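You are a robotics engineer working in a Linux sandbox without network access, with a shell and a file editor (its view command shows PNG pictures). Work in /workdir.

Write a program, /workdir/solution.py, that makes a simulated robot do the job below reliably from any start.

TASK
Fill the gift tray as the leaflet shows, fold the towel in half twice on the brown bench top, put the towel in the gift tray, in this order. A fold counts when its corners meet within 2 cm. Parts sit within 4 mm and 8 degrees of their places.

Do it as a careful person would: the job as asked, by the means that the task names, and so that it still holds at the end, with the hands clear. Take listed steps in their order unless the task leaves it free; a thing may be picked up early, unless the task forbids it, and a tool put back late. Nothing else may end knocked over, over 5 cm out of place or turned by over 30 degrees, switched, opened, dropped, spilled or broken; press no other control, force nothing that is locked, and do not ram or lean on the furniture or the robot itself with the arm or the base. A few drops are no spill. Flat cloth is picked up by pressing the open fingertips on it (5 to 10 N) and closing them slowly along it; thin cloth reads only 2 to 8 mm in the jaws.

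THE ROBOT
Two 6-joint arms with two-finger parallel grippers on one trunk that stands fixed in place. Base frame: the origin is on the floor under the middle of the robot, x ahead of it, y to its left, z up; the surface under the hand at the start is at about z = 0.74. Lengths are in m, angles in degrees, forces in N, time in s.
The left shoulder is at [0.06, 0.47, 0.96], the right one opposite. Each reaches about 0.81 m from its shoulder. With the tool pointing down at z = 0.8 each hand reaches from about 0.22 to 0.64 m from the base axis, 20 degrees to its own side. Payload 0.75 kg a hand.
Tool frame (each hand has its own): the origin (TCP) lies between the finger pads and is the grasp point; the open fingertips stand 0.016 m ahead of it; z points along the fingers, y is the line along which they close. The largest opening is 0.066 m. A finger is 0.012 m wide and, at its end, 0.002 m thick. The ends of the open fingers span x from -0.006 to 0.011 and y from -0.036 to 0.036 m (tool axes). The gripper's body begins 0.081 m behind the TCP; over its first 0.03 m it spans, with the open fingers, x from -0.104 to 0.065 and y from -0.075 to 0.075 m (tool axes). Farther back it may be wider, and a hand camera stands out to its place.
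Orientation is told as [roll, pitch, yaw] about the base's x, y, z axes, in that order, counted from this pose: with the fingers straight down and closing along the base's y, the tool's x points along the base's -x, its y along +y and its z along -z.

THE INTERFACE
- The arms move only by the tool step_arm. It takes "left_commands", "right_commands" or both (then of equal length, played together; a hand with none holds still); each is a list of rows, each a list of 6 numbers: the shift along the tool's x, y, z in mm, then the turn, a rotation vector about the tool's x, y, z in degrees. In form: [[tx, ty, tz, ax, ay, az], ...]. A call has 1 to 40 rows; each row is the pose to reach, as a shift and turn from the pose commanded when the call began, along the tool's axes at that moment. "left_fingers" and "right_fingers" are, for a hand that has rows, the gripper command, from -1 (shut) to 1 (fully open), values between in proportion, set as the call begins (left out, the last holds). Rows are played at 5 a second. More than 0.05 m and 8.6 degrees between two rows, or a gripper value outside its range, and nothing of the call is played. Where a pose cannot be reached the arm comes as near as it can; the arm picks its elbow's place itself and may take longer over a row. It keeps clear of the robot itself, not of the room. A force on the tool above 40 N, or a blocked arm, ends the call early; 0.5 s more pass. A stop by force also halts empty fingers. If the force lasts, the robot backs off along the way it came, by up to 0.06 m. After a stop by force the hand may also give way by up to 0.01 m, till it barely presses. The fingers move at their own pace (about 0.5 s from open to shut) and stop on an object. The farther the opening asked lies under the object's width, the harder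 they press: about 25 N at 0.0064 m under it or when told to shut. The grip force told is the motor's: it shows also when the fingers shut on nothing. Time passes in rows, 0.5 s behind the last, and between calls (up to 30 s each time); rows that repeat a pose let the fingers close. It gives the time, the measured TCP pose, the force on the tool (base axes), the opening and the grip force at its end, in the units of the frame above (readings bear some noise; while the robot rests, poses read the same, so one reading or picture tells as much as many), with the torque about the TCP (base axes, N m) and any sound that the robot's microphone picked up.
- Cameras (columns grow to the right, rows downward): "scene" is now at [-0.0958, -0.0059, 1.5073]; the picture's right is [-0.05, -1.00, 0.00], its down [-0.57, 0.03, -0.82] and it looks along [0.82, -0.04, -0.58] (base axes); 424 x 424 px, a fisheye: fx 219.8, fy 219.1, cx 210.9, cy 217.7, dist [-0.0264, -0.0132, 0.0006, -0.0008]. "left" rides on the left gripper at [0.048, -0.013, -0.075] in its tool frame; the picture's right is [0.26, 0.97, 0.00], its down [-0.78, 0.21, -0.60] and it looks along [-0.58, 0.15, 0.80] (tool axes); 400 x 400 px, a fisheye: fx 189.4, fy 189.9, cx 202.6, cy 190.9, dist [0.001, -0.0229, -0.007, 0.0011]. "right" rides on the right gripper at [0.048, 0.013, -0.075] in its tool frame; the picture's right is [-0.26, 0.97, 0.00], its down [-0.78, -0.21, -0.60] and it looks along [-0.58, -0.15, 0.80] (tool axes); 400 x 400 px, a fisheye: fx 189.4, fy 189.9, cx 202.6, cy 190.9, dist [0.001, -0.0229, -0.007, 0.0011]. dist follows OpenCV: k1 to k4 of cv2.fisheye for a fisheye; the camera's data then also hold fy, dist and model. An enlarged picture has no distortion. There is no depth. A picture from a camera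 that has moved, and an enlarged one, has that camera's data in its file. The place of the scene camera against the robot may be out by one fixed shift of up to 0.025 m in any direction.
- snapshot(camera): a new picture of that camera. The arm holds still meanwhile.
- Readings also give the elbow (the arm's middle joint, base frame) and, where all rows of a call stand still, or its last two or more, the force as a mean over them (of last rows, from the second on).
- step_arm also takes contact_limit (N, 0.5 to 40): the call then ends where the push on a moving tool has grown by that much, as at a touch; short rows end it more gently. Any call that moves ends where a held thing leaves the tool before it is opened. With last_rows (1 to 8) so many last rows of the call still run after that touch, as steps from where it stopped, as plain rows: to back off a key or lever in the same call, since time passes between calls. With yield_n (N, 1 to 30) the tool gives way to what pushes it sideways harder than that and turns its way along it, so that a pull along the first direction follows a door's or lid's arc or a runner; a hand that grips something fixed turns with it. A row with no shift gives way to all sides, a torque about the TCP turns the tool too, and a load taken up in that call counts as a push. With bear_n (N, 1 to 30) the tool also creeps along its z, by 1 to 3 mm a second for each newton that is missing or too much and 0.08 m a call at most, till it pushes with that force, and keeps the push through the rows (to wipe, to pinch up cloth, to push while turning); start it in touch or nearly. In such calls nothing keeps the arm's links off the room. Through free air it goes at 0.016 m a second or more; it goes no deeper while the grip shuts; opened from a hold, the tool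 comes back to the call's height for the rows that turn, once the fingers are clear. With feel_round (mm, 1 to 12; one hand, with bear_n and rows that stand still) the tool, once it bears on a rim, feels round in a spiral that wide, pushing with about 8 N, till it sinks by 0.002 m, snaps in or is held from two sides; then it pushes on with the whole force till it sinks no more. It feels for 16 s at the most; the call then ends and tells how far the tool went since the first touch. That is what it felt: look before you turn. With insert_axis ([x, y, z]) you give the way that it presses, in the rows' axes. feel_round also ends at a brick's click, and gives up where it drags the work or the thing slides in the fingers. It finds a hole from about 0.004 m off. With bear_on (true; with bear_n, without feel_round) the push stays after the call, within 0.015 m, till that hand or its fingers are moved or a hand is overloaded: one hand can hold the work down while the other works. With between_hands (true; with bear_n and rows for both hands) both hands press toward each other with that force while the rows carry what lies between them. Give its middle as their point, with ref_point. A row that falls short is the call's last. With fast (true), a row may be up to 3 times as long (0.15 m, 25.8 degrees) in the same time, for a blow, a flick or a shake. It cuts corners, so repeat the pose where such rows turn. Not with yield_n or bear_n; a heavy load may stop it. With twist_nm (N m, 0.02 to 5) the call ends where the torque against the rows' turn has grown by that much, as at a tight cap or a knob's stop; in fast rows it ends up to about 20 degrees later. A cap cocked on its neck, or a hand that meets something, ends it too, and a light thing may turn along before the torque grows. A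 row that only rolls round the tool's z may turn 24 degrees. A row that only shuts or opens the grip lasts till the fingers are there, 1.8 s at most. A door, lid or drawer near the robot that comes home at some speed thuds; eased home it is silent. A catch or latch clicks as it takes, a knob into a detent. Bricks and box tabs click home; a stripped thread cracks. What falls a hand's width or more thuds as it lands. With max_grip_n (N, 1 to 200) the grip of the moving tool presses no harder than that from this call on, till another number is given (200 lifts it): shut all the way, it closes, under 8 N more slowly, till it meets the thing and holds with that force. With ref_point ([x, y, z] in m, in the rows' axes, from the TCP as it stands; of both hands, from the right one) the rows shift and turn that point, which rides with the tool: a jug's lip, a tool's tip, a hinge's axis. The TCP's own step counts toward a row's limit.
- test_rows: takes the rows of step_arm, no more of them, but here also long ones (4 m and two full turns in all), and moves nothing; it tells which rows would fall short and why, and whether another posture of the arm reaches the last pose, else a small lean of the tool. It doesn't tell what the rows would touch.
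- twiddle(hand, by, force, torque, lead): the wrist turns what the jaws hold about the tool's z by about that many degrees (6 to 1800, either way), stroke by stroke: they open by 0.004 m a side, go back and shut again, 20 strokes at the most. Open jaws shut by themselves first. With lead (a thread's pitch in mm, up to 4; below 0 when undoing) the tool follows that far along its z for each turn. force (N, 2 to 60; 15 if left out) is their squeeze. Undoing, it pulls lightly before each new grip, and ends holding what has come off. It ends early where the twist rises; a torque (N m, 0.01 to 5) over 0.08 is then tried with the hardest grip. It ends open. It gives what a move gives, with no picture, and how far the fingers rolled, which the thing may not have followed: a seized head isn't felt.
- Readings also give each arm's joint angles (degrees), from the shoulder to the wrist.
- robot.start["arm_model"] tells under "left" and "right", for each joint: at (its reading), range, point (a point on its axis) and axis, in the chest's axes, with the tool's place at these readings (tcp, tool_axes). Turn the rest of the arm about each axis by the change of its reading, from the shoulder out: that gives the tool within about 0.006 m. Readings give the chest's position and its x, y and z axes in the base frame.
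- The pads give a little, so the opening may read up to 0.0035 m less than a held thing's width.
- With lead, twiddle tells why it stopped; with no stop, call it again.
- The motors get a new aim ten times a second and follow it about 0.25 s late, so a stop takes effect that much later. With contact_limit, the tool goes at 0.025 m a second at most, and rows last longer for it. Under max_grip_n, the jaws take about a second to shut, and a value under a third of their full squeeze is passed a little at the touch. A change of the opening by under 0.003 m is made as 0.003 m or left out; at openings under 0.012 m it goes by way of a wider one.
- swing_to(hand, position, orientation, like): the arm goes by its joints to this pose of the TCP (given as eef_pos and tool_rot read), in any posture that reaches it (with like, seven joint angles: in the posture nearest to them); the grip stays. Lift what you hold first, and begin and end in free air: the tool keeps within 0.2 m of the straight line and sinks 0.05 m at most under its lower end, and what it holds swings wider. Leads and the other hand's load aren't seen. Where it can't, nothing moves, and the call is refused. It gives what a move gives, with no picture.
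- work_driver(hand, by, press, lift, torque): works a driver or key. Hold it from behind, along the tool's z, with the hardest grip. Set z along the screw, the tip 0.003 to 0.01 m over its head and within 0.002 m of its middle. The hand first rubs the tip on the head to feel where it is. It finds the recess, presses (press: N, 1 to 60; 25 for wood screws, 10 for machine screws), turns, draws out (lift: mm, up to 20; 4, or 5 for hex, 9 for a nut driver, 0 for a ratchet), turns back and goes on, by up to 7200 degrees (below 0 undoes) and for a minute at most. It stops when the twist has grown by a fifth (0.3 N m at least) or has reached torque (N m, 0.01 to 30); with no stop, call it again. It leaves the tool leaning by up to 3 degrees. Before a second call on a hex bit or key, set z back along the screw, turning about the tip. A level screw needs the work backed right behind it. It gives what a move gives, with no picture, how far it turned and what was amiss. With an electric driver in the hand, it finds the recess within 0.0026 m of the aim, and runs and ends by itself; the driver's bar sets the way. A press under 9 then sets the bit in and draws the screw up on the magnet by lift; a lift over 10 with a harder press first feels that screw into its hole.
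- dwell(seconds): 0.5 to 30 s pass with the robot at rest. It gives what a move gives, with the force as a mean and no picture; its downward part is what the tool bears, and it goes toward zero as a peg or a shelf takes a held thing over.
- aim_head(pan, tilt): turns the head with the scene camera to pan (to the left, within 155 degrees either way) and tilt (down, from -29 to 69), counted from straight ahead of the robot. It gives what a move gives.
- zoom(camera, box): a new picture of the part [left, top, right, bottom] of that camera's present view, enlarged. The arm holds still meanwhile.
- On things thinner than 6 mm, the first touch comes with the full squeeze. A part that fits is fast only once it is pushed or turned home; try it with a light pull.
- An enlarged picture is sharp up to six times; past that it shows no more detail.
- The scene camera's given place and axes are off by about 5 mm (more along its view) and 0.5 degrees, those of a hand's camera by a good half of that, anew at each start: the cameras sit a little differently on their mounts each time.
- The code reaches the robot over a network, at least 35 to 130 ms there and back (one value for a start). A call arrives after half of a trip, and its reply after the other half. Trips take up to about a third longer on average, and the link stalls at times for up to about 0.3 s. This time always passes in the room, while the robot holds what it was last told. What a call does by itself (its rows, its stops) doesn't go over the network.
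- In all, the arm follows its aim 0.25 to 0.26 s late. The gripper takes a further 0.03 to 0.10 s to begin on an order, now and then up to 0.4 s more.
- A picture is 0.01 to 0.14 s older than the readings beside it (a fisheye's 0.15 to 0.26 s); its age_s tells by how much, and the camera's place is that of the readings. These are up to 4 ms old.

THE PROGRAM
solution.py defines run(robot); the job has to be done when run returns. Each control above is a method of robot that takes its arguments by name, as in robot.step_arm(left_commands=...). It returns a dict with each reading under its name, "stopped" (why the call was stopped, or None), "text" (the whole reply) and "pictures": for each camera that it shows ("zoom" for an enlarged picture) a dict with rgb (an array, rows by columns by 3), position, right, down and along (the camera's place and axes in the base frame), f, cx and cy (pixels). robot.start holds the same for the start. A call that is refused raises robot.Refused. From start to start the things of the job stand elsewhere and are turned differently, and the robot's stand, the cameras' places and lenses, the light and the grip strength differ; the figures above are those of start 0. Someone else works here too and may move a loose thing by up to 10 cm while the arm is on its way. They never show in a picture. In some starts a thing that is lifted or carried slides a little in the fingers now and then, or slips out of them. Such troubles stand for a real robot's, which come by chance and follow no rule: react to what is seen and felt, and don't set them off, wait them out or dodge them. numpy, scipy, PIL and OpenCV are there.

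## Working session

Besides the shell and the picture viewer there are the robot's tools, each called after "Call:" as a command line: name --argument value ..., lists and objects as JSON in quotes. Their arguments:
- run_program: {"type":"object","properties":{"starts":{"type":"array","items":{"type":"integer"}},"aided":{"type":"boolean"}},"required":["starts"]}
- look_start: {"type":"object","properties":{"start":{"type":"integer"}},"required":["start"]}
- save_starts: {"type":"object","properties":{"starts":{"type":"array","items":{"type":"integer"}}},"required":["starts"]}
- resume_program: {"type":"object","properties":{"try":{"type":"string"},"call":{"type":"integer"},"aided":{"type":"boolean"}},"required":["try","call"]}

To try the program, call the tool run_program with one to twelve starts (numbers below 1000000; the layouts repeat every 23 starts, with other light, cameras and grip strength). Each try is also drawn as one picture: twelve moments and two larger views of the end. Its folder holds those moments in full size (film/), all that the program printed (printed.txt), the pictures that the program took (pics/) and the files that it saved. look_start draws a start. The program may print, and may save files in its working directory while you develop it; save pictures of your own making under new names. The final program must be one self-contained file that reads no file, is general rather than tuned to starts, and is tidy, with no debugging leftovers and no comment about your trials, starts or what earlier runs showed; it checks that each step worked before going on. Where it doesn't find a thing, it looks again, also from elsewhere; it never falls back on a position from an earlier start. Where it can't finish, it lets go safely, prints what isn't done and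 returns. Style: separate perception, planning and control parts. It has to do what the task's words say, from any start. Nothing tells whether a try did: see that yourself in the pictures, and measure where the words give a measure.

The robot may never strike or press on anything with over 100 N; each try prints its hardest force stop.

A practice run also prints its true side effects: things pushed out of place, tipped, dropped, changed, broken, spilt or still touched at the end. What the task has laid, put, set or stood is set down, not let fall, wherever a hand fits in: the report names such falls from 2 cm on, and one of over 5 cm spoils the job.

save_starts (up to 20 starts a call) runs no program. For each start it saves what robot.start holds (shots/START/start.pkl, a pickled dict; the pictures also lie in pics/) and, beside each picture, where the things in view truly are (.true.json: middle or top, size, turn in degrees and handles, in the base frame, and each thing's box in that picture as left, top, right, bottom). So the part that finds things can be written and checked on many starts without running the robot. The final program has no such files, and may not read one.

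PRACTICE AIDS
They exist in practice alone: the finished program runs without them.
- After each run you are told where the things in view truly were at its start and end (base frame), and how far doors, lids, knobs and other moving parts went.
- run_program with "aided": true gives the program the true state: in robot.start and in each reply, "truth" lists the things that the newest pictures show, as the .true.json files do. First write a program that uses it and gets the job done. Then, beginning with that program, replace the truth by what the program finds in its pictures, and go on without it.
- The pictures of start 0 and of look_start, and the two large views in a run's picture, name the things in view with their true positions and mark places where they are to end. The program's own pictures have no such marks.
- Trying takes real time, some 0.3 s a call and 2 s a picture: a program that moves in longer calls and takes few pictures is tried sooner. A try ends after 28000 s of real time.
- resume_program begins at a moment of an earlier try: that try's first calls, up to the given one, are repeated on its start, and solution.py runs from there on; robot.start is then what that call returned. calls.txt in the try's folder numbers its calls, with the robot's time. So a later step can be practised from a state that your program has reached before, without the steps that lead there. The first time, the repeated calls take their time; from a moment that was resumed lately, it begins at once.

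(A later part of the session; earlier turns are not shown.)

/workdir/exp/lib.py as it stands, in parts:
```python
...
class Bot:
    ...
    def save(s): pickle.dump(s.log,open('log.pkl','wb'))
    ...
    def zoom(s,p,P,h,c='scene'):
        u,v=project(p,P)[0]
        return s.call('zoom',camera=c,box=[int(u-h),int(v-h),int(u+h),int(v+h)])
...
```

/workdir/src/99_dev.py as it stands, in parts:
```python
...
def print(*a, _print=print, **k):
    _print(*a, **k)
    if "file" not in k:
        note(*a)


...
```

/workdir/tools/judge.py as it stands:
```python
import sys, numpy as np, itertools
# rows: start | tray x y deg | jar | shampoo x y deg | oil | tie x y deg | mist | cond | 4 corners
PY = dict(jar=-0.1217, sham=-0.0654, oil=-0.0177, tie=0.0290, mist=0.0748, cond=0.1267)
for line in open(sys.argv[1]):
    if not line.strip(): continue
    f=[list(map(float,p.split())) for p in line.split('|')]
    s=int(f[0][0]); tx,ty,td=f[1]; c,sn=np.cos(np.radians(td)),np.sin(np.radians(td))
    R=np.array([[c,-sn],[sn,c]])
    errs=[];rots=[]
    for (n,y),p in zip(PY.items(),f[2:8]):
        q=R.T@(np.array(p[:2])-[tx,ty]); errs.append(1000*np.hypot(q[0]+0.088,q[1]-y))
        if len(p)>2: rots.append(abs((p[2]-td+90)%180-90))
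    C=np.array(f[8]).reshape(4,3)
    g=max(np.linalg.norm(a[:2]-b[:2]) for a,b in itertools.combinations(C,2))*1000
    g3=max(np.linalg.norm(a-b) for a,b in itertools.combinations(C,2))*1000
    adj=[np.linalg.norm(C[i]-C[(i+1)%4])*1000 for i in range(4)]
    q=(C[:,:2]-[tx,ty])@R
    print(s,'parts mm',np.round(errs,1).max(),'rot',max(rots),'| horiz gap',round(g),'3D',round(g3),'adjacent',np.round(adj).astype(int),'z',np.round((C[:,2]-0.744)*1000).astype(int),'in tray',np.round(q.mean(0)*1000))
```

Call:
run_program --starts '[219,220,221,222,223,224,225,226,227,228,229,230]'

```text
start 219: the program ran to its end; ended at 847 s after 390 calls; force stops 0; side effects: none; picture: runs/110_start219/film.png
truly, at the start (base frame, m): gift tray middle [0.428, -0.246, 0.76], turned -90.0 degrees; hair mask jar middle [0.351, -0.063, 0.765], turned -108.0 degrees; shampoo bar box middle [0.395, 0.144, 0.775], turned -47.0 degrees; hair oil bottle middle [0.491, 0.089, 0.785], turned -55.0 degrees; hair tie box middle [0.318, 0.083, 0.78], turned -28.0 degrees; hair mist bottle middle [0.451, -0.005, 0.789], turned -66.0 degrees; conditioner bottle middle [0.552, 0.052, 0.799], turned -78.0 degrees; towel middle [0.336, 0.352, 0.758], its own corners [[0.257, 0.47, 0.743], [0.342, 0.371, 0.743], [0.459, 0.218, 0.743], [0.216, 0.231, 0.743]], 37% lying open; brown bench top top [0.555, 0.12, 0.74], turned -90.0 degrees; gift tray top [0.428, -0.279, 0.744], turned -90.0 degrees; gift set leaflet middle [0.731, -0.245, 0.873], turned -95.0 degrees
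truly, at the end (base frame, m): gift tray middle [0.429, -0.246, 0.76], turned -90.0 degrees; hair mask jar middle [0.306, -0.159, 0.769], turned -108.0 degrees; shampoo bar box middle [0.362, -0.159, 0.779], turned -90.0 degrees; hair oil bottle middle [0.411, -0.157, 0.789], turned -114.0 degrees; hair tie box middle [0.458, -0.158, 0.784], turned -90.0 degrees; hair mist bottle middle [0.504, -0.158, 0.793], turned -95.0 degrees; conditioner bottle middle [0.554, -0.158, 0.803], turned -123.0 degrees; towel middle [0.453, -0.277, 0.756], its own corners [[0.558, -0.198, 0.777], [0.546, -0.212, 0.747], [0.55, -0.194, 0.75], [0.549, -0.194, 0.759]], 27% lying open; brown bench top top [0.555, 0.12, 0.74], turned -90.0 degrees; gift tray top [0.429, -0.279, 0.744], turned -90.0 degrees; sun fluid box middle [0.485, -0.72, 0.789], turned -75.0 degrees; wide lock lid middle [0.4, -0.795, 0.757], turned -99.0 degrees; tall security case middle [0.505, -0.81, 0.783], turned -78.0 degrees
The gift tray is filled, with the folded towel in it.

start 220: the program ran to its end; ended at 836 s after 418 calls; force stops 0; side effects: none; picture: runs/110_start220/film.png
truly, at the start (base frame, m): gift tray middle [0.556, -0.271, 0.76], turned -116.0 degrees; hair mask jar middle [0.316, 0.121, 0.765], turned -97.0 degrees; shampoo bar box middle [0.485, 0.02, 0.775], turned 104.0 degrees; hair oil bottle middle [0.356, 0.015, 0.785], turned 72.0 degrees; hair tie box middle [0.312, -0.162, 0.78], turned 166.0 degrees; hair mist bottle middle [0.585, 0.054, 0.789], turned -65.0 degrees; conditioner bottle middle [0.658, 0.116, 0.799], turned -68.0 degrees; towel middle [0.538, 0.317, 0.759], its own corners [[0.465, 0.442, 0.743], [0.545, 0.336, 0.743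], [0.659, 0.185, 0.743], [0.413, 0.217, 0.743]], 34% lying open; brown bench top top [0.655, 0.07, 0.74], turned -90.0 degrees; gift tray top [0.541, -0.3, 0.744], turned -116.0 degrees
truly, at the end (base frame, m): gift tray middle [0.556, -0.27, 0.76], turned -116.0 degrees; hair mask jar middle [0.486, -0.137, 0.769], turned -123.0 degrees; shampoo bar box middle [0.537, -0.162, 0.779], turned 64.0 degrees; hair oil bottle middle [0.579, -0.182, 0.789], turned 1.0 degrees; hair tie box middle [0.622, -0.204, 0.784], turned -115.0 degrees; hair mist bottle middle [0.663, -0.223, 0.793], turned -92.0 degrees; conditioner bottle middle [0.709, -0.246, 0.803], turned 175.0 degrees; towel middle [0.563, -0.31, 0.757], its own corners [[0.691, -0.287, 0.764], [0.688, -0.284, 0.747], [0.692, -0.279, 0.751], [0.694, -0.279, 0.756]], 27% lying open; brown bench top top [0.655, 0.07, 0.74], turned -90.0 degrees; gift tray top [0.542, -0.3, 0.744], turned -116.0 degrees; sun fluid box middle [0.585, -0.77, 0.789], turned -75.0 degrees; wide lock lid middle [0.5, -0.845, 0.757], turned -99.0 degrees
The gift tray is filled, with the folded towel in it.

start 221: the program ran to its end; ended at 730 s after 352 calls; force stops 0; side effects: none; picture: runs/110_start221/film.png
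truly, at the start (base frame, m): gift tray middle [0.463, -0.398, 0.76], turned 24.0 degrees; hair mask jar middle [0.307, 0.005, 0.765], turned 178.0 degrees; shampoo bar box middle [0.531, -0.09, 0.775], turned 143.0 degrees; hair oil bottle middle [0.371, -0.071, 0.785], turned 84.0 degrees; hair tie box middle [0.295, -0.141, 0.78], turned 119.0 degrees; hair mist bottle middle [0.603, -0.102, 0.789], turned -75.0 degrees; conditioner bottle middle [0.412, -0.147, 0.799], turned -168.0 degrees; towel middle [0.396, 0.221, 0.757], its own corners [[0.3, 0.32, 0.765], [0.404, 0.242, 0.743], [0.547, 0.107, 0.743], [0.299, 0.088, 0.743]], 36% lying open; brown bench top top [0.605, -0.03, 0.74], turned -90.0 degrees; gift tray top [0.493, -0.384, 0.744], turned 24.0 degrees
truly, at the end (base frame, m): gift tray middle [0.461, -0.398, 0.76], turned 24.0 degrees; hair mask jar middle [0.431, -0.545, 0.769], turned -173.0 degrees; shampoo bar box middle [0.408, -0.493, 0.779], turned 24.0 degrees; hair oil bottle middle [0.388, -0.45, 0.789], turned -42.0 degrees; hair tie box middle [0.369, -0.407, 0.784], turned 23.0 degrees; hair mist bottle middle [0.35, -0.366, 0.793], turned -139.0 degrees; conditioner bottle middle [0.328, -0.318, 0.803], turned -129.0 degrees; towel middle [0.496, -0.391, 0.756], its own corners [[0.607, -0.445, 0.769], [0.603, -0.457, 0.747], [0.614, -0.45, 0.747], [0.613, -0.446, 0.762]], 28% lying open; brown bench top top [0.605, -0.03, 0.74], turned -90.0 degrees; gift tray top [0.491, -0.384, 0.744], turned 24.0 degrees; sun fluid box middle [0.535, -0.87, 0.789], turned -75.0 degrees
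The gift tray is filled, with the folded towel in it.

start 222: the program ran to its end; ended at 720 s after 355 calls; force stops 0; side effects: none; picture: runs/110_start222/film.png
truly, at the start (base frame, m): gift tray middle [0.436, -0.301, 0.76], turned -88.0 degrees; hair mask jar middle [0.316, -0.009, 0.765], turned -15.0 degrees; shampoo bar box middle [0.448, 0.063, 0.775], turned 68.0 degrees; hair oil bottle middle [0.275, 0.089, 0.785], turned 10.0 degrees; hair tie box middle [0.338, -0.131, 0.78], turned 54.0 degrees; hair mist bottle middle [0.47, -0.079, 0.789], turned -114.0 degrees; conditioner bottle middle [0.549, -0.01, 0.799], turned 73.0 degrees; towel middle [0.413, 0.318, 0.758], its own corners [[0.296, 0.406, 0.743], [0.415, 0.339, 0.743], [0.577, 0.243, 0.743], [0.338, 0.171, 0.743]], 35% lying open; brown bench top top [0.555, 0.07, 0.74], turned -90.0 degrees; gift tray top [0.437, -0.334, 0.744], turned -88.0 degrees
truly, at the end (base frame, m): gift tray middle [0.437, -0.301, 0.76], turned -88.0 degrees; hair mask jar middle [0.311, -0.218, 0.769], turned -13.0 degrees; shampoo bar box middle [0.367, -0.216, 0.779], turned 92.0 degrees; hair oil bottle middle [0.416, -0.214, 0.789], turned -63.0 degrees; hair tie box middle [0.463, -0.212, 0.784], turned 92.0 degrees; hair mist bottle middle [0.508, -0.21, 0.793], turned -141.0 degrees; conditioner bottle middle [0.56, -0.207, 0.803], turned 30.0 degrees; towel middle [0.459, -0.325, 0.756], its own corners [[0.561, -0.254, 0.776], [0.556, -0.25, 0.747], [0.562, -0.244, 0.747], [0.567, -0.243, 0.762]], 27% lying open; brown bench top top [0.555, 0.07, 0.74], turned -90.0 degrees; gift tray top [0.438, -0.334, 0.744], turned -88.0 degrees; sun fluid box middle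 [0.485, -0.77, 0.789], turned -75.0 degrees; wide lock lid middle [0.4, -0.845, 0.757], turned -99.0 degrees; tall security case middle [0.505, -0.86, 0.783], turned -78.0 degrees
The gift tray is filled, with the folded towel in it.

start 223: the program ran to its end; ended at 859 s after 407 calls; force stops 0; side effects: none; picture: runs/110_start223/film.png
truly, at the start (base frame, m): gift tray middle [0.48, -0.325, 0.76], turned -73.0 degrees; hair mask jar middle [0.41, 0.019, 0.765], turned -107.0 degrees; shampoo bar box middle [0.578, -0.01, 0.775], turned -3.0 degrees; hair oil bottle middle [0.384, -0.063, 0.785], turned 105.0 degrees; hair tie box middle [0.329, -0.043, 0.78], turned 116.0 degrees; hair mist bottle middle [0.617, -0.078, 0.789], turned -120.0 degrees; conditioner bottle middle [0.457, -0.075, 0.799], turned 110.0 degrees; towel middle [0.479, 0.275, 0.758], its own corners [[0.35, 0.345, 0.743], [0.478, 0.296, 0.743], [0.623, 0.212, 0.743], [0.414, 0.121, 0.743]], 36% lying open; brown bench top top [0.605, 0.02, 0.74], turned -90.0 degrees; gift tray top [0.49, -0.356, 0.744], turned -73.0 degrees
truly, at the end (base frame, m): gift tray middle [0.479, -0.326, 0.76], turned -73.0 degrees; hair mask jar middle [0.336, -0.276, 0.769], turned 150.0 degrees; shampoo bar box middle [0.391, -0.261, 0.779], turned 107.0 degrees; hair oil bottle middle [0.436, -0.246, 0.789], turned 121.0 degrees; hair tie box middle [0.481, -0.234, 0.784], turned 106.0 degrees; hair mist bottle middle [0.525, -0.219, 0.793], turned -148.0 degrees; conditioner bottle middle [0.574, -0.204, 0.803], turned 97.0 degrees; towel middle [0.47, -0.367, 0.756], its own corners [[0.388, -0.464, 0.77], [0.389, -0.468, 0.747], [0.4, -0.474, 0.75], [0.395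, -0.475, 0.756]], 27% lying open; brown bench top top [0.605, 0.02, 0.74], turned -90.0 degrees; gift tray top [0.488, -0.357, 0.744], turned -73.0 degrees; sun fluid box middle [0.535, -0.82, 0.789], turned -75.0 degrees; wide lock lid middle [0.45, -0.895, 0.757], turned -99.0 degrees
Setback: the right hand did not get hold of the towel.
The gift tray is filled, with the folded towel in it.

start 224: the program ran to its end; ended at 803 s after 409 calls; force stops 0; side effects: none; picture: runs/110_start224/film.png
truly, at the start (base frame, m): gift tray middle [0.537, -0.426, 0.76], turned 8.0 degrees; hair mask jar middle [0.331, -0.157, 0.765], turned 19.0 degrees; shampoo bar box middle [0.65, -0.114, 0.775], turned -159.0 degrees; hair oil bottle middle [0.49, -0.214, 0.785], turned 179.0 degrees; hair tie box middle [0.567, -0.045, 0.78], turned 169.0 degrees; hair mist bottle middle [0.571, -0.163, 0.789], turned -83.0 degrees; conditioner bottle middle [0.399, -0.006, 0.799], turned 101.0 degrees; towel middle [0.416, 0.235, 0.758], its own corners [[0.294, 0.315, 0.743], [0.417, 0.257, 0.743], [0.559, 0.156, 0.743], [0.341, 0.086, 0.743]], 36% lying open; brown bench top top [0.605, -0.03, 0.74], turned -90.0 degrees; gift tray top [0.569, -0.421, 0.744], turned 8.0 degrees
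truly, at the end (base frame, m): gift tray middle [0.537, -0.426, 0.76], turned 8.0 degrees; hair mask jar middle [0.467, -0.559, 0.769], turned -65.0 degrees; shampoo bar box middle [0.459, -0.503, 0.779], turned -172.0 degrees; hair oil bottle middle [0.454, -0.457, 0.789], turned 86.0 degrees; hair tie box middle [0.446, -0.409, 0.784], turned 7.0 degrees; hair mist bottle middle [0.439, -0.364, 0.793], turned 150.0 degrees; conditioner bottle middle [0.432, -0.313, 0.803], turned 120.0 degrees; towel middle [0.58, -0.431, 0.756], its own corners [[0.67, -0.521, 0.772], [0.659, -0.535, 0.747], [0.669, -0.525, 0.747], [0.671, -0.524, 0.752]], 27% lying open; brown bench top top [0.605, -0.03, 0.74], turned -90.0 degrees; gift tray top [0.57, -0.421, 0.744], turned 8.0 degrees; sun fluid box middle [0.535, -0.87, 0.789], turned -75.0 degrees
The gift tray is filled, with the folded towel in it.

start 225: the program ran to its end; ended at 866 s after 395 calls; force stops 0; side effects: none; picture: runs/110_start225/film.png
truly, at the start (base frame, m): gift tray middle [0.448, -0.332, 0.76], turned -85.0 degrees; hair mask jar middle [0.327, -0.105, 0.765], turned -113.0 degrees; shampoo bar box middle [0.289, 0.036, 0.775], turned 145.0 degrees; hair oil bottle middle [0.444, 0.035, 0.785], turned -71.0 degrees; hair tie box middle [0.556, -0.084, 0.78], turned -37.0 degrees; hair mist bottle middle [0.548, -0.144, 0.789], turned -118.0 degrees; conditioner bottle middle [0.441, -0.051, 0.799], turned -67.0 degrees; towel middle [0.363, 0.272, 0.758], its own corners [[0.255, 0.351, 0.766], [0.36, 0.293, 0.743], [0.505, 0.228, 0.743], [0.316, 0.116, 0.743]], 33% lying open; brown bench top top [0.605, 0.02, 0.74], turned -90.0 degrees; gift tray top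 [0.451, -0.365, 0.744], turned -85.0 degrees
truly, at the end (base frame, m): gift tray middle [0.448, -0.331, 0.76], turned -85.0 degrees; hair mask jar middle [0.318, -0.255, 0.769], turned -105.0 degrees; shampoo bar box middle [0.374, -0.251, 0.779], turned 95.0 degrees; hair oil bottle middle [0.422, -0.244, 0.789], turned -65.0 degrees; hair tie box middle [0.47, -0.24, 0.784], turned -85.0 degrees; hair mist bottle middle [0.515, -0.236, 0.793], turned -128.0 degrees; conditioner bottle middle [0.567, -0.231, 0.803], turned -108.0 degrees; towel middle [0.477, -0.357, 0.756], its own corners [[0.575, -0.272, 0.766], [0.573, -0.277, 0.746], [0.573, -0.267, 0.748], [0.571, -0.267, 0.761]], 27% lying open; brown bench top top [0.605, 0.02, 0.74], turned -90.0 degrees; gift tray top [0.452, -0.364, 0.744], turned -85.0 degrees; sun fluid box middle [0.535, -0.82, 0.789], turned -75.0 degrees; wide lock lid middle [0.45, -0.895, 0.757], turned -99.0 degrees
Setback: the arm stopped in row 6 (right hand): the held thing left the tool; the commanded pose is now the measured one.
The gift tray is filled, with the folded towel in it.

start 226: the program ran to its end; ended at 915 s after 437 calls; force stops 0; side effects: none; picture: runs/110_start226/film.png
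truly, at the start (base frame, m): gift tray middle [0.466, -0.284, 0.76], turned -93.0 degrees; hair mask jar middle [0.323, -0.001, 0.765], turned 148.0 degrees; shampoo bar box middle [0.468, -0.093, 0.775], turned -84.0 degrees; hair oil bottle middle [0.63, 0.061, 0.785], turned -84.0 degrees; hair tie box middle [0.425, 0.056, 0.78], turned -134.0 degrees; hair mist bottle middle [0.565, 0.025, 0.789], turned -89.0 degrees; conditioner bottle middle [0.511, 0.001, 0.799], turned 85.0 degrees; towel middle [0.506, 0.348, 0.759], its own corners [[0.417, 0.432, 0.775], [0.508, 0.365, 0.743], [0.669, 0.255, 0.743], [0.422, 0.202, 0.743]], 35% lying open; brown bench top top [0.655, 0.07, 0.74], turned -90.0 degrees; gift tray top [0.464, -0.317, 0.744], turned -93.0 degrees
truly, at the end (base frame, m): gift tray middle [0.465, -0.284, 0.76], turned -93.0 degrees; hair mask jar middle [0.349, -0.189, 0.769], turned 115.0 degrees; shampoo bar box middle [0.406, -0.193, 0.779], turned -94.0 degrees; hair oil bottle middle [0.452, -0.195, 0.789], turned -163.0 degrees; hair tie box middle [0.5, -0.198, 0.784], turned -94.0 degrees; hair mist bottle middle [0.545, -0.201, 0.793], turned -52.0 degrees; conditioner bottle middle [0.597, -0.203, 0.803], turned 53.0 degrees; towel middle [0.476, -0.317, 0.756], its own corners [[0.591, -0.246, 0.762], [0.583, -0.243, 0.747], [0.574, -0.238, 0.752], [0.577, -0.238, 0.758]], 28% lying open; brown bench top top [0.655, 0.07, 0.74], turned -90.0 degrees; gift tray top [0.463, -0.317, 0.744], turned -93.0 degrees; sun fluid box middle [0.585, -0.77, 0.789], turned -75.0 degrees; wide lock lid middle [0.5, -0.845, 0.757], turned -99.0 degrees
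Setback: a layer of the towel slipped from the fingers.
The gift tray is filled, with the folded towel in it.

start 227: the program ran to its end; ended at 819 s after 395 calls; force stops 1, the hardest at 40 N; side effects: none; picture: runs/110_start227/film.png
truly, at the start (base frame, m): gift tray middle [0.485, -0.315, 0.76], turned 26.0 degrees; hair mask jar middle [0.472, 0.07, 0.765], turned 142.0 degrees; shampoo bar box middle [0.437, -0.03, 0.775], turned 24.0 degrees; hair oil bottle middle [0.506, 0.001, 0.785], turned 87.0 degrees; hair tie box middle [0.548, 0.073, 0.78], turned 179.0 degrees; hair mist bottle middle [0.575, -0.073, 0.789], turned -70.0 degrees; conditioner bottle middle [0.342, -0.053, 0.799], turned -50.0 degrees; towel middle [0.514, 0.318, 0.758], its own corners [[0.397, 0.395, 0.743], [0.52, 0.338, 0.743], [0.685, 0.253, 0.743], [0.453, 0.162, 0.743]], 37% lying open; brown bench top top [0.655, 0.07, 0.74], turned -90.0 degrees; gift tray top [0.514, -0.3, 0.744], turned 26.0 degrees
truly, at the end (base frame, m): gift tray middle [0.481, -0.315, 0.76], turned 25.0 degrees; hair mask jar middle [0.454, -0.463, 0.769], turned -176.0 degrees; shampoo bar box middle [0.43, -0.412, 0.779], turned 25.0 degrees; hair oil bottle middle [0.41, -0.369, 0.789], turned -22.0 degrees; hair tie box middle [0.389, -0.327, 0.784], turned 25.0 degrees; hair mist bottle middle [0.37, -0.284, 0.793], turned -119.0 degrees; conditioner bottle middle [0.347, -0.239, 0.803], turned -25.0 degrees; towel middle [0.518, -0.301, 0.756], its own corners [[0.627, -0.378, 0.772], [0.628, -0.358, 0.747], [0.629, -0.351, 0.75], [0.636, -0.367, 0.749]], 28% lying open; brown bench top top [0.655, 0.07, 0.74], turned -90.0 degrees; gift tray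 top [0.511, -0.301, 0.744], turned 25.0 degrees; sun fluid box middle [0.585, -0.77, 0.789], turned -75.0 degrees; wide lock lid middle [0.5, -0.845, 0.757], turned -99.0 degrees
Setback: the arm stopped in row 2 (right hand): the force on the tool passed its limit at 40 N (the readings are from after the stop); the commanded pose is now the measured one.
The gift tray is filled, with the folded towel in it.

start 228: the program ran to its end; ended at 905 s after 445 calls; force stops 0; side effects: none; picture: runs/110_start228/film.png
truly, at the start (base frame, m): gift tray middle [0.441, -0.224, 0.76], turned 79.0 degrees; hair mask jar middle [0.492, 0.061, 0.765], turned -29.0 degrees; shampoo bar box middle [0.611, 0.081, 0.775], turned 19.0 degrees; hair oil bottle middle [0.348, -0.002, 0.785], turned 137.0 degrees; hair tie box middle [0.298, 0.061, 0.78], turned 58.0 degrees; hair mist bottle middle [0.596, 0.015, 0.789], turned -58.0 degrees; conditioner bottle middle [0.455, -0.026, 0.799], turned -86.0 degrees; towel middle [0.413, 0.395, 0.757], its own corners [[0.353, 0.523, 0.743], [0.425, 0.412, 0.743], [0.507, 0.255, 0.743], [0.285, 0.289, 0.743]], 36% lying open; brown bench top top [0.605, 0.12, 0.74], turned -90.0 degrees; gift tray top [0.447, -0.192, 0.744], turned 79.0 degrees
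truly, at the end (base frame, m): gift tray middle [0.44, -0.226, 0.76], turned 79.0 degrees; hair mask jar middle [0.544, -0.335, 0.769], turned 50.0 degrees; shampoo bar box middle [0.488, -0.324, 0.779], turned -101.0 degrees; hair oil bottle middle [0.441, -0.315, 0.789], turned 81.0 degrees; hair tie box middle [0.394, -0.307, 0.784], turned 79.0 degrees; hair mist bottle middle [0.35, -0.298, 0.793], turned -8.0 degrees; conditioner bottle middle [0.299, -0.289, 0.803], turned -112.0 degrees; towel middle [0.459, -0.193, 0.756], its own corners [[0.577, -0.142, 0.773], [0.574, -0.144, 0.747], [0.578, -0.132, 0.747], [0.581, -0.138, 0.76]], 27% lying open; brown bench top top [0.605, 0.12, 0.74], turned -90.0 degrees; gift tray top [0.446, -0.193, 0.744], turned 79.0 degrees; sun fluid box middle [0.535, -0.72, 0.789], turned -75.0 degrees; wide lock lid middle [0.45, -0.795, 0.757], turned -99.0 degrees; tall security case middle [0.555, -0.81, 0.783], turned -78.0 degrees
The gift tray is filled, with the folded towel in it.

start 229: the program ran to its end; ended at 805 s after 407 calls; force stops 0; side effects: none; picture: runs/110_start229/film.png
truly, at the start (base frame, m): gift tray middle [0.471, -0.349, 0.76], turned -103.0 degrees; hair mask jar middle [0.31, -0.019, 0.765], turned -104.0 degrees; shampoo bar box middle [0.379, -0.129, 0.775], turned -69.0 degrees; hair oil bottle middle [0.526, 0.0, 0.785], turned 9.0 degrees; hair tie box middle [0.539, -0.081, 0.78], turned 126.0 degrees; hair mist bottle middle [0.478, -0.066, 0.789], turned -104.0 degrees; conditioner bottle middle [0.598, 0.023, 0.799], turned 34.0 degrees; towel middle [0.367, 0.244, 0.758], its own corners [[0.248, 0.324, 0.743], [0.369, 0.264, 0.743], [0.53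, 0.169, 0.743], [0.297, 0.093, 0.743]], 36% lying open; brown bench top top [0.605, 0.02, 0.74], turned -90.0 degrees; gift tray top [0.464, -0.381, 0.744], turned -103.0 degrees
truly, at the end (base frame, m): gift tray middle [0.471, -0.35, 0.76], turned -103.0 degrees; hair mask jar middle [0.371, -0.237, 0.769], turned -117.0 degrees; shampoo bar box middle [0.426, -0.249, 0.779], turned -103.0 degrees; hair oil bottle middle [0.472, -0.26, 0.789], turned -49.0 degrees; hair tie box middle [0.519, -0.271, 0.784], turned -104.0 degrees; hair mist bottle middle [0.564, -0.281, 0.793], turned -147.0 degrees; conditioner bottle middle [0.614, -0.292, 0.803], turned -54.0 degrees; towel middle [0.481, -0.38, 0.756], its own corners [[0.602, -0.327, 0.769], [0.602, -0.347, 0.747], [0.605, -0.327, 0.747], [0.605, -0.327, 0.753]], 27% lying open; brown bench top top [0.605, 0.02, 0.74], turned -90.0 degrees; gift tray top [0.463, -0.382, 0.744], turned -103.0 degrees; sun fluid box middle [0.535, -0.82, 0.789], turned -75.0 degrees; wide lock lid middle [0.45, -0.895, 0.757], turned -99.0 degrees
The gift tray is filled, with the folded towel in it.

start 230: the program ran to its end; ended at 867 s after 435 calls; force stops 1, the hardest at 40 N; side effects: none; picture: runs/110_start230/film.png
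truly, at the start (base frame, m): gift tray middle [0.55, -0.398, 0.76], turned 172.0 degrees; hair mask jar middle [0.303, -0.225, 0.765], turned 142.0 degrees; shampoo bar box middle [0.496, 0.064, 0.775], turned -3.0 degrees; hair oil bottle middle [0.472, -0.166, 0.785], turned 153.0 degrees; hair tie box middle [0.487, -0.057, 0.78], turned -56.0 degrees; hair mist bottle middle [0.552, -0.065, 0.789], turned -114.0 degrees; conditioner bottle middle [0.604, 0.025, 0.799], turned -84.0 degrees; towel middle [0.405, 0.247, 0.758], its own corners [[0.282, 0.316, 0.754], [0.403, 0.266, 0.743], [0.572, 0.179, 0.743], [0.341, 0.088, 0.743]], 37% lying open; brown bench top top [0.605, 0.02, 0.74], turned -90.0 degrees; gift tray top [0.517, -0.393, 0.744], turned 172.0 degrees
truly, at the end (base frame, m): gift tray middle [0.548, -0.398, 0.76], turned 173.0 degrees; hair mask jar middle [0.652, -0.288, 0.769], turned -121.0 degrees; shampoo bar box middle [0.645, -0.344, 0.779], turned 172.0 degrees; hair oil bottle middle [0.638, -0.392, 0.789], turned 115.0 degrees; hair tie box middle [0.632, -0.439, 0.784], turned -8.0 degrees; hair mist bottle middle [0.626, -0.483, 0.793], turned -151.0 degrees; conditioner bottle middle [0.619, -0.536, 0.803], turned -17.0 degrees; towel middle [0.516, -0.405, 0.756], its own corners [[0.574, -0.516, 0.776], [0.578, -0.514, 0.747], [0.583, -0.519, 0.75], [0.586, -0.515, 0.755]], 27% lying open; brown bench top top [0.605, 0.02, 0.74], turned -90.0 degrees; gift tray top [0.515, -0.394, 0.744], turned 173.0 degrees; sun fluid box middle [0.535, -0.82, 0.789], turned -75.0 degrees; wide lock lid middle [0.45, -0.895, 0.757], turned -99.0 degrees
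Setback: the arm stopped in row 2 (right hand): the force on the tool passed its limit at 40 N (the readings are from after the stop); the commanded pose is now the measured one.
The gift tray is filled, with the folded towel in it.
```

```bash
cd /workdir; cat > /tmp/b110.txt <<'E'
219|0.429 -0.246 -90|0.306 -0.159|0.362 -0.159 -90|0.411 -0.157|0.458 -0.158 -90|0.504 -0.158|0.554 -0.158|0.558 -0.198 0.777 0.546 -0.212 0.747 0.55 -0.194 0.75 0.549 -0.194 0.759
220|0.556 -0.27 -116|0.486 -0.137|0.537 -0.162 64|0.579 -0.182|0.622 -0.204 -115|0.663 -0.223|0.709 -0.246|0.691 -0.287 0.764 0.688 -0.284 0.747 0.692 -0.279 0.751 0.694 -0.279 0.756
221|0.461 -0.398 24|0.431 -0.545|0.408 -0.493 24|0.388 -0.45|0.369 -0.407 23|0.35 -0.366|0.328 -0.318|0.607 -0.445 0.769 0.603 -0.457 0.747 0.614 -0.45 0.747 0.613 -0.446 0.762
222|0.437 -0.301 -88|0.311 -0.218|0.367 -0.216 92|0.416 -0.214|0.463 -0.212 92|0.508 -0.21|0.56 -0.207|0.561 -0.254 0.776 0.556 -0.25 0.747 0.562 -0.244 0.747 0.567 -0.243 0.762
223|0.479 -0.326 -73|0.336 -0.276|0.391 -0.261 107|0.436 -0.246|0.481 -0.234 106|0.525 -0.219|0.574 -0.204|0.388 -0.464 0.77 0.389 -0.468 0.747 0.4 -0.474 0.75 0.395 -0.475 0.756
224|0.537 -0.426 8|0.467 -0.559|0.459 -0.503 -172|0.454 -0.457|0.446 -0.409 7|0.439 -0.364|0.432 -0.313|0.67 -0.521 0.772 0.659 -0.535 0.747 0.669 -0.525 0.747 0.671 -0.524 0.752
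225|0.448 -0.331 -85|0.318 -0.255|0.374 -0.251 95|0.422 -0.244|0.47 -0.24 -85|0.515 -0.236|0.567 -0.231|0.575 -0.272 0.766 0.573 -0.277 0.746 0.573 -0.267 0.748 0.571 -0.267 0.761
226|0.465 -0.284 -93|0.349 -0.189|0.406 -0.193 -94|0.452 -0.195|0.5 -0.198 -94|0.545 -0.201|0.597 -0.203|0.591 -0.246 0.762 0.583 -0.243 0.747 0.574 -0.238 0.752 0.577 -0.238 0.758
227|0.481 -0.315 25|0.454 -0.463|0.43 -0.412 25|0.41 -0.369|0.389 -0.327 25|0.37 -0.284|0.347 -0.239|0.627 -0.378 0.772 0.628 -0.358 0.747 0.629 -0.351 0.75 0.636 -0.367 0.749
228|0.44 -0.226 79|0.544 -0.335|0.488 -0.324 -101|0.441 -0.315|0.394 -0.307 79|0.35 -0.298|0.299 -0.289|0.577 -0.142 0.773 0.574 -0.144 0.747 0.578 -0.132 0.747 0.581 -0.138 0.76
229|0.471 -0.35 -103|0.371 -0.237|0.426 -0.249 -103|0.472 -0.26|0.519 -0.271 -104|0.564 -0.281|0.614 -0.292|0.602 -0.327 0.769 0.602 -0.347 0.747 0.605 -0.327 0.747 0.605 -0.327 0.753
230|0.548 -0.398 173|0.652 -0.288|0.645 -0.344 172|0.638 -0.392|0.632 -0.439 -8|0.626 -0.483|0.619 -0.536|0.574 -0.516 0.776 0.578 -0.514 0.747 0.583 -0.519 0.75 0.586 -0.515 0.755
E
python3 tools/judge.py /tmp/b110.txt
python3 - <<'E'
from PIL import Image,ImageDraw
import glob
W=Image.new('RGB',(340*4,340*3))
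for i,s in enumerate(range(219,231)):
    p=sorted(glob.glob(f'/workdir/runs/110_start{s}/pics/*zoom.png'))[-1]
    m=Image.open(p).convert('RGB').resize((340,340)); ImageDraw.Draw(m).text((4,4),str(s),fill='yellow')
    W.paste(m,((i%4)*340,(i//4)*340))
W.save('/tmp/m110.png')
E
```

```text
219 parts mm 1.9 rot 0.0 | horiz gap 18 3D 35 adjacent [35 19  9 21] z [33  3  6 15] in tray [-46. 122.]
220 parts mm 1.4 rot 1.0 | horiz gap 9 3D 18 adjacent [18  8  5 12] z [20  3  7 12] in tray [-48. 127.]
221 parts mm 1.1 rot 1.0 | horiz gap 15 3D 25 adjacent [25 13 16  9] z [25  3  3 18] in tray [ 114. -107.]
222 parts mm 1.7 rot 0.0 | horiz gap 13 3D 31 adjacent [30  8 16 19] z [32  3  3 18] in tray [-49. 126.]
223 parts mm 1.7 rot 1.0 | horiz gap 16 3D 25 adjacent [23 13  8 19] z [26  3  6 12] in tray [ 113. -124.]
224 parts mm 2.1 rot 1.0 | horiz gap 18 3D 31 adjacent [31 14  5 20] z [28  3  3  8] in tray [ 115. -117.]
225 parts mm 2.3 rot 0.0 | horiz gap 10 3D 21 adjacent [21 10 13  8] z [22  2  4 17] in tray [-49. 130.]
226 parts mm 1.7 rot 1.0 | horiz gap 19 3D 21 adjacent [17 11  7 17] z [18  3  8 14] in tray [-49. 114.]
227 parts mm 1.8 rot 0.0 | horiz gap 27 3D 35 adjacent [32  8 17 27] z [28  3  6  5] in tray [ 115. -107.]
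228 parts mm 1.5 rot 0.0 | horiz gap 13 3D 28 adjacent [26 13 15 14] z [29  3  3 16] in tray [ 112. -118.]
229 parts mm 1.6 rot 1.0 | horiz gap 20 3D 30 adjacent [30 20  6 16] z [25  3  3  9] in tray [-47. 125.]
230 parts mm 1.8 rot 1.0 | horiz gap 12 3D 29 adjacent [29  8  7 24] z [32  3  6 11] in tray [-46. 113.]
```

View /tmp/m110.png

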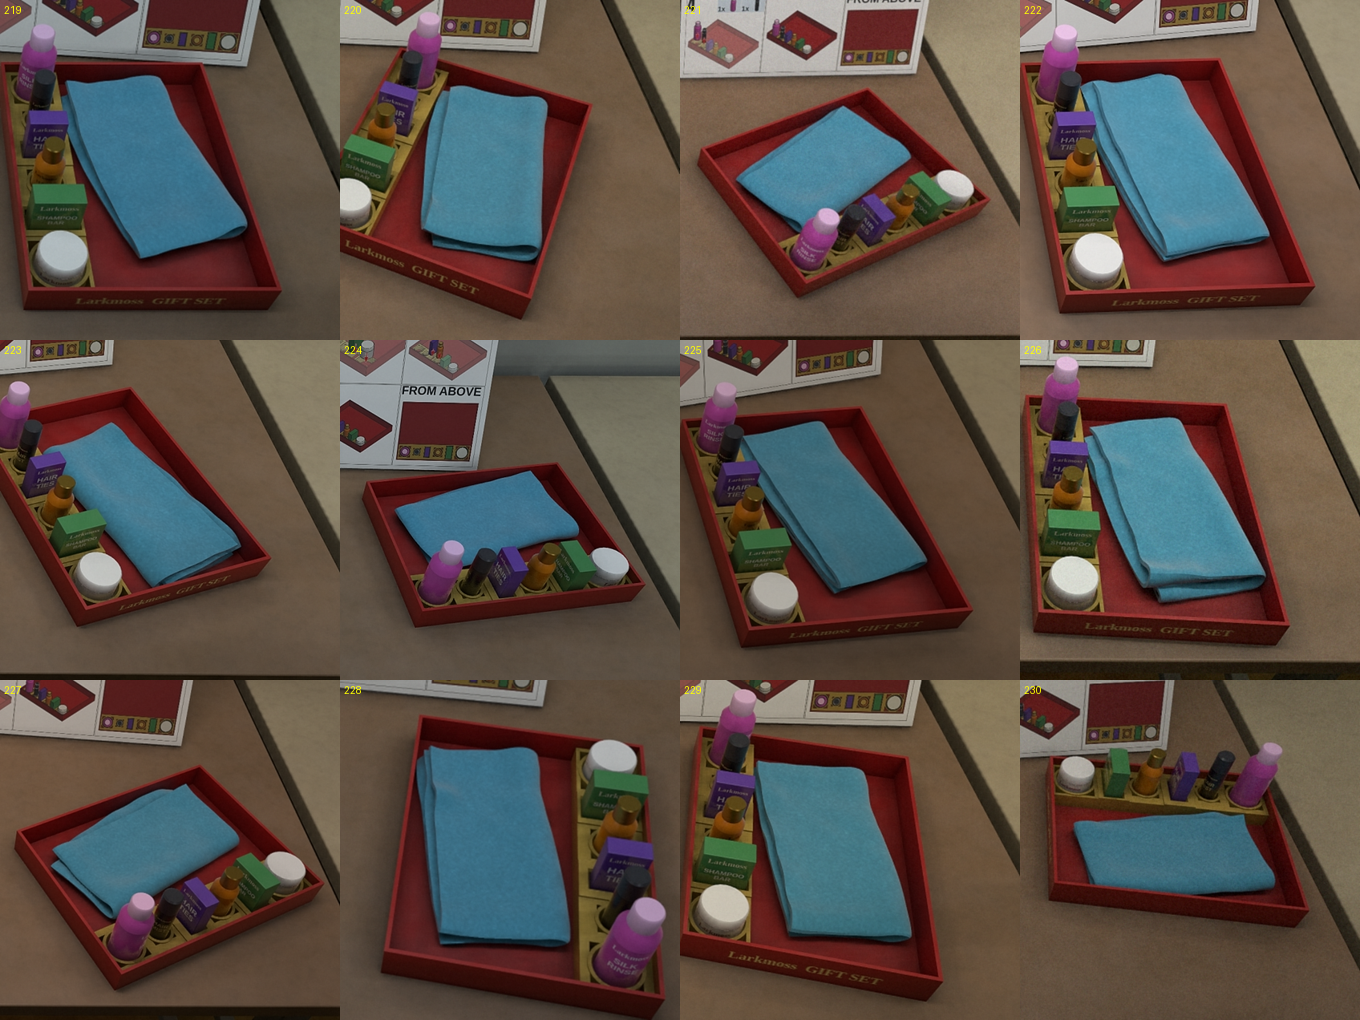

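```bash
cd /workdir; cat > /tmp/bias.py <<'E'
import sys, numpy as np
for fn in sys.argv[1:]:
    rows=[]
    for line in open(fn):
        if not line.strip(): continue
        f=[list(map(float,p.split())) for p in line.split('|')]
        if len(f)<9: continue
        tx,ty,td=f[1]; c,sn=np.cos(np.radians(td)),np.sin(np.radians(td)); R=np.array([[c,-sn],[sn,c]])
        C=np.array(f[8]).reshape(4,3); q=(C[:,:2]-[tx,ty])@R
        s=-np.sign(q[:,1].mean())
        P=np.c_[s*q[:,1],-s*q[:,0]]*1000
        r=np.r_[P[1]-P[2],P[0]-P[3],P[3]-P[2],P[0]-P[1]]
        if np.abs(r).max()<40: rows.append(r)
    rows=np.array(rows)
    print(fn,len(rows),'c2-c3, c1-c4, c4-c3, c1-c2 (along, across)\n mean',rows.mean(0).round(1),'\n sd  ',rows.std(0).round(1))
E
ls /tmp/b*.txt; python3 /tmp/bias.py /tmp/b1*.txt
```

```text
/tmp/b102.txt
/tmp/b108.txt
/tmp/b110.txt
/tmp/b102.txt 12 c2-c3, c1-c4, c4-c3, c1-c2 (along, across)
 mean [-0.6  9.7  0.3  6.4  0.4  0.1  1.3 -3.2] 
 sd   [4.6 4.6 3.2 4.7 3.3 1.8 4.8 8.1]
/tmp/b108.txt 12 c2-c3, c1-c4, c4-c3, c1-c2 (along, across)
 mean [ 0.2 10.8 -3.3  7.2  1.2 -0.7 -2.3 -4.3] 
 sd   [ 4.2  2.6  4.5  3.8 10.5  4.3  8.1  7.1]
/tmp/b110.txt 12 c2-c3, c1-c4, c4-c3, c1-c2 (along, across)
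 mean [-1.5 10.  -1.7  7.  -2.  -0.1 -2.3 -3.1] 
 sd   [5.2 5.  5.8 4.1 5.6 1.9 8.  8.5]
```

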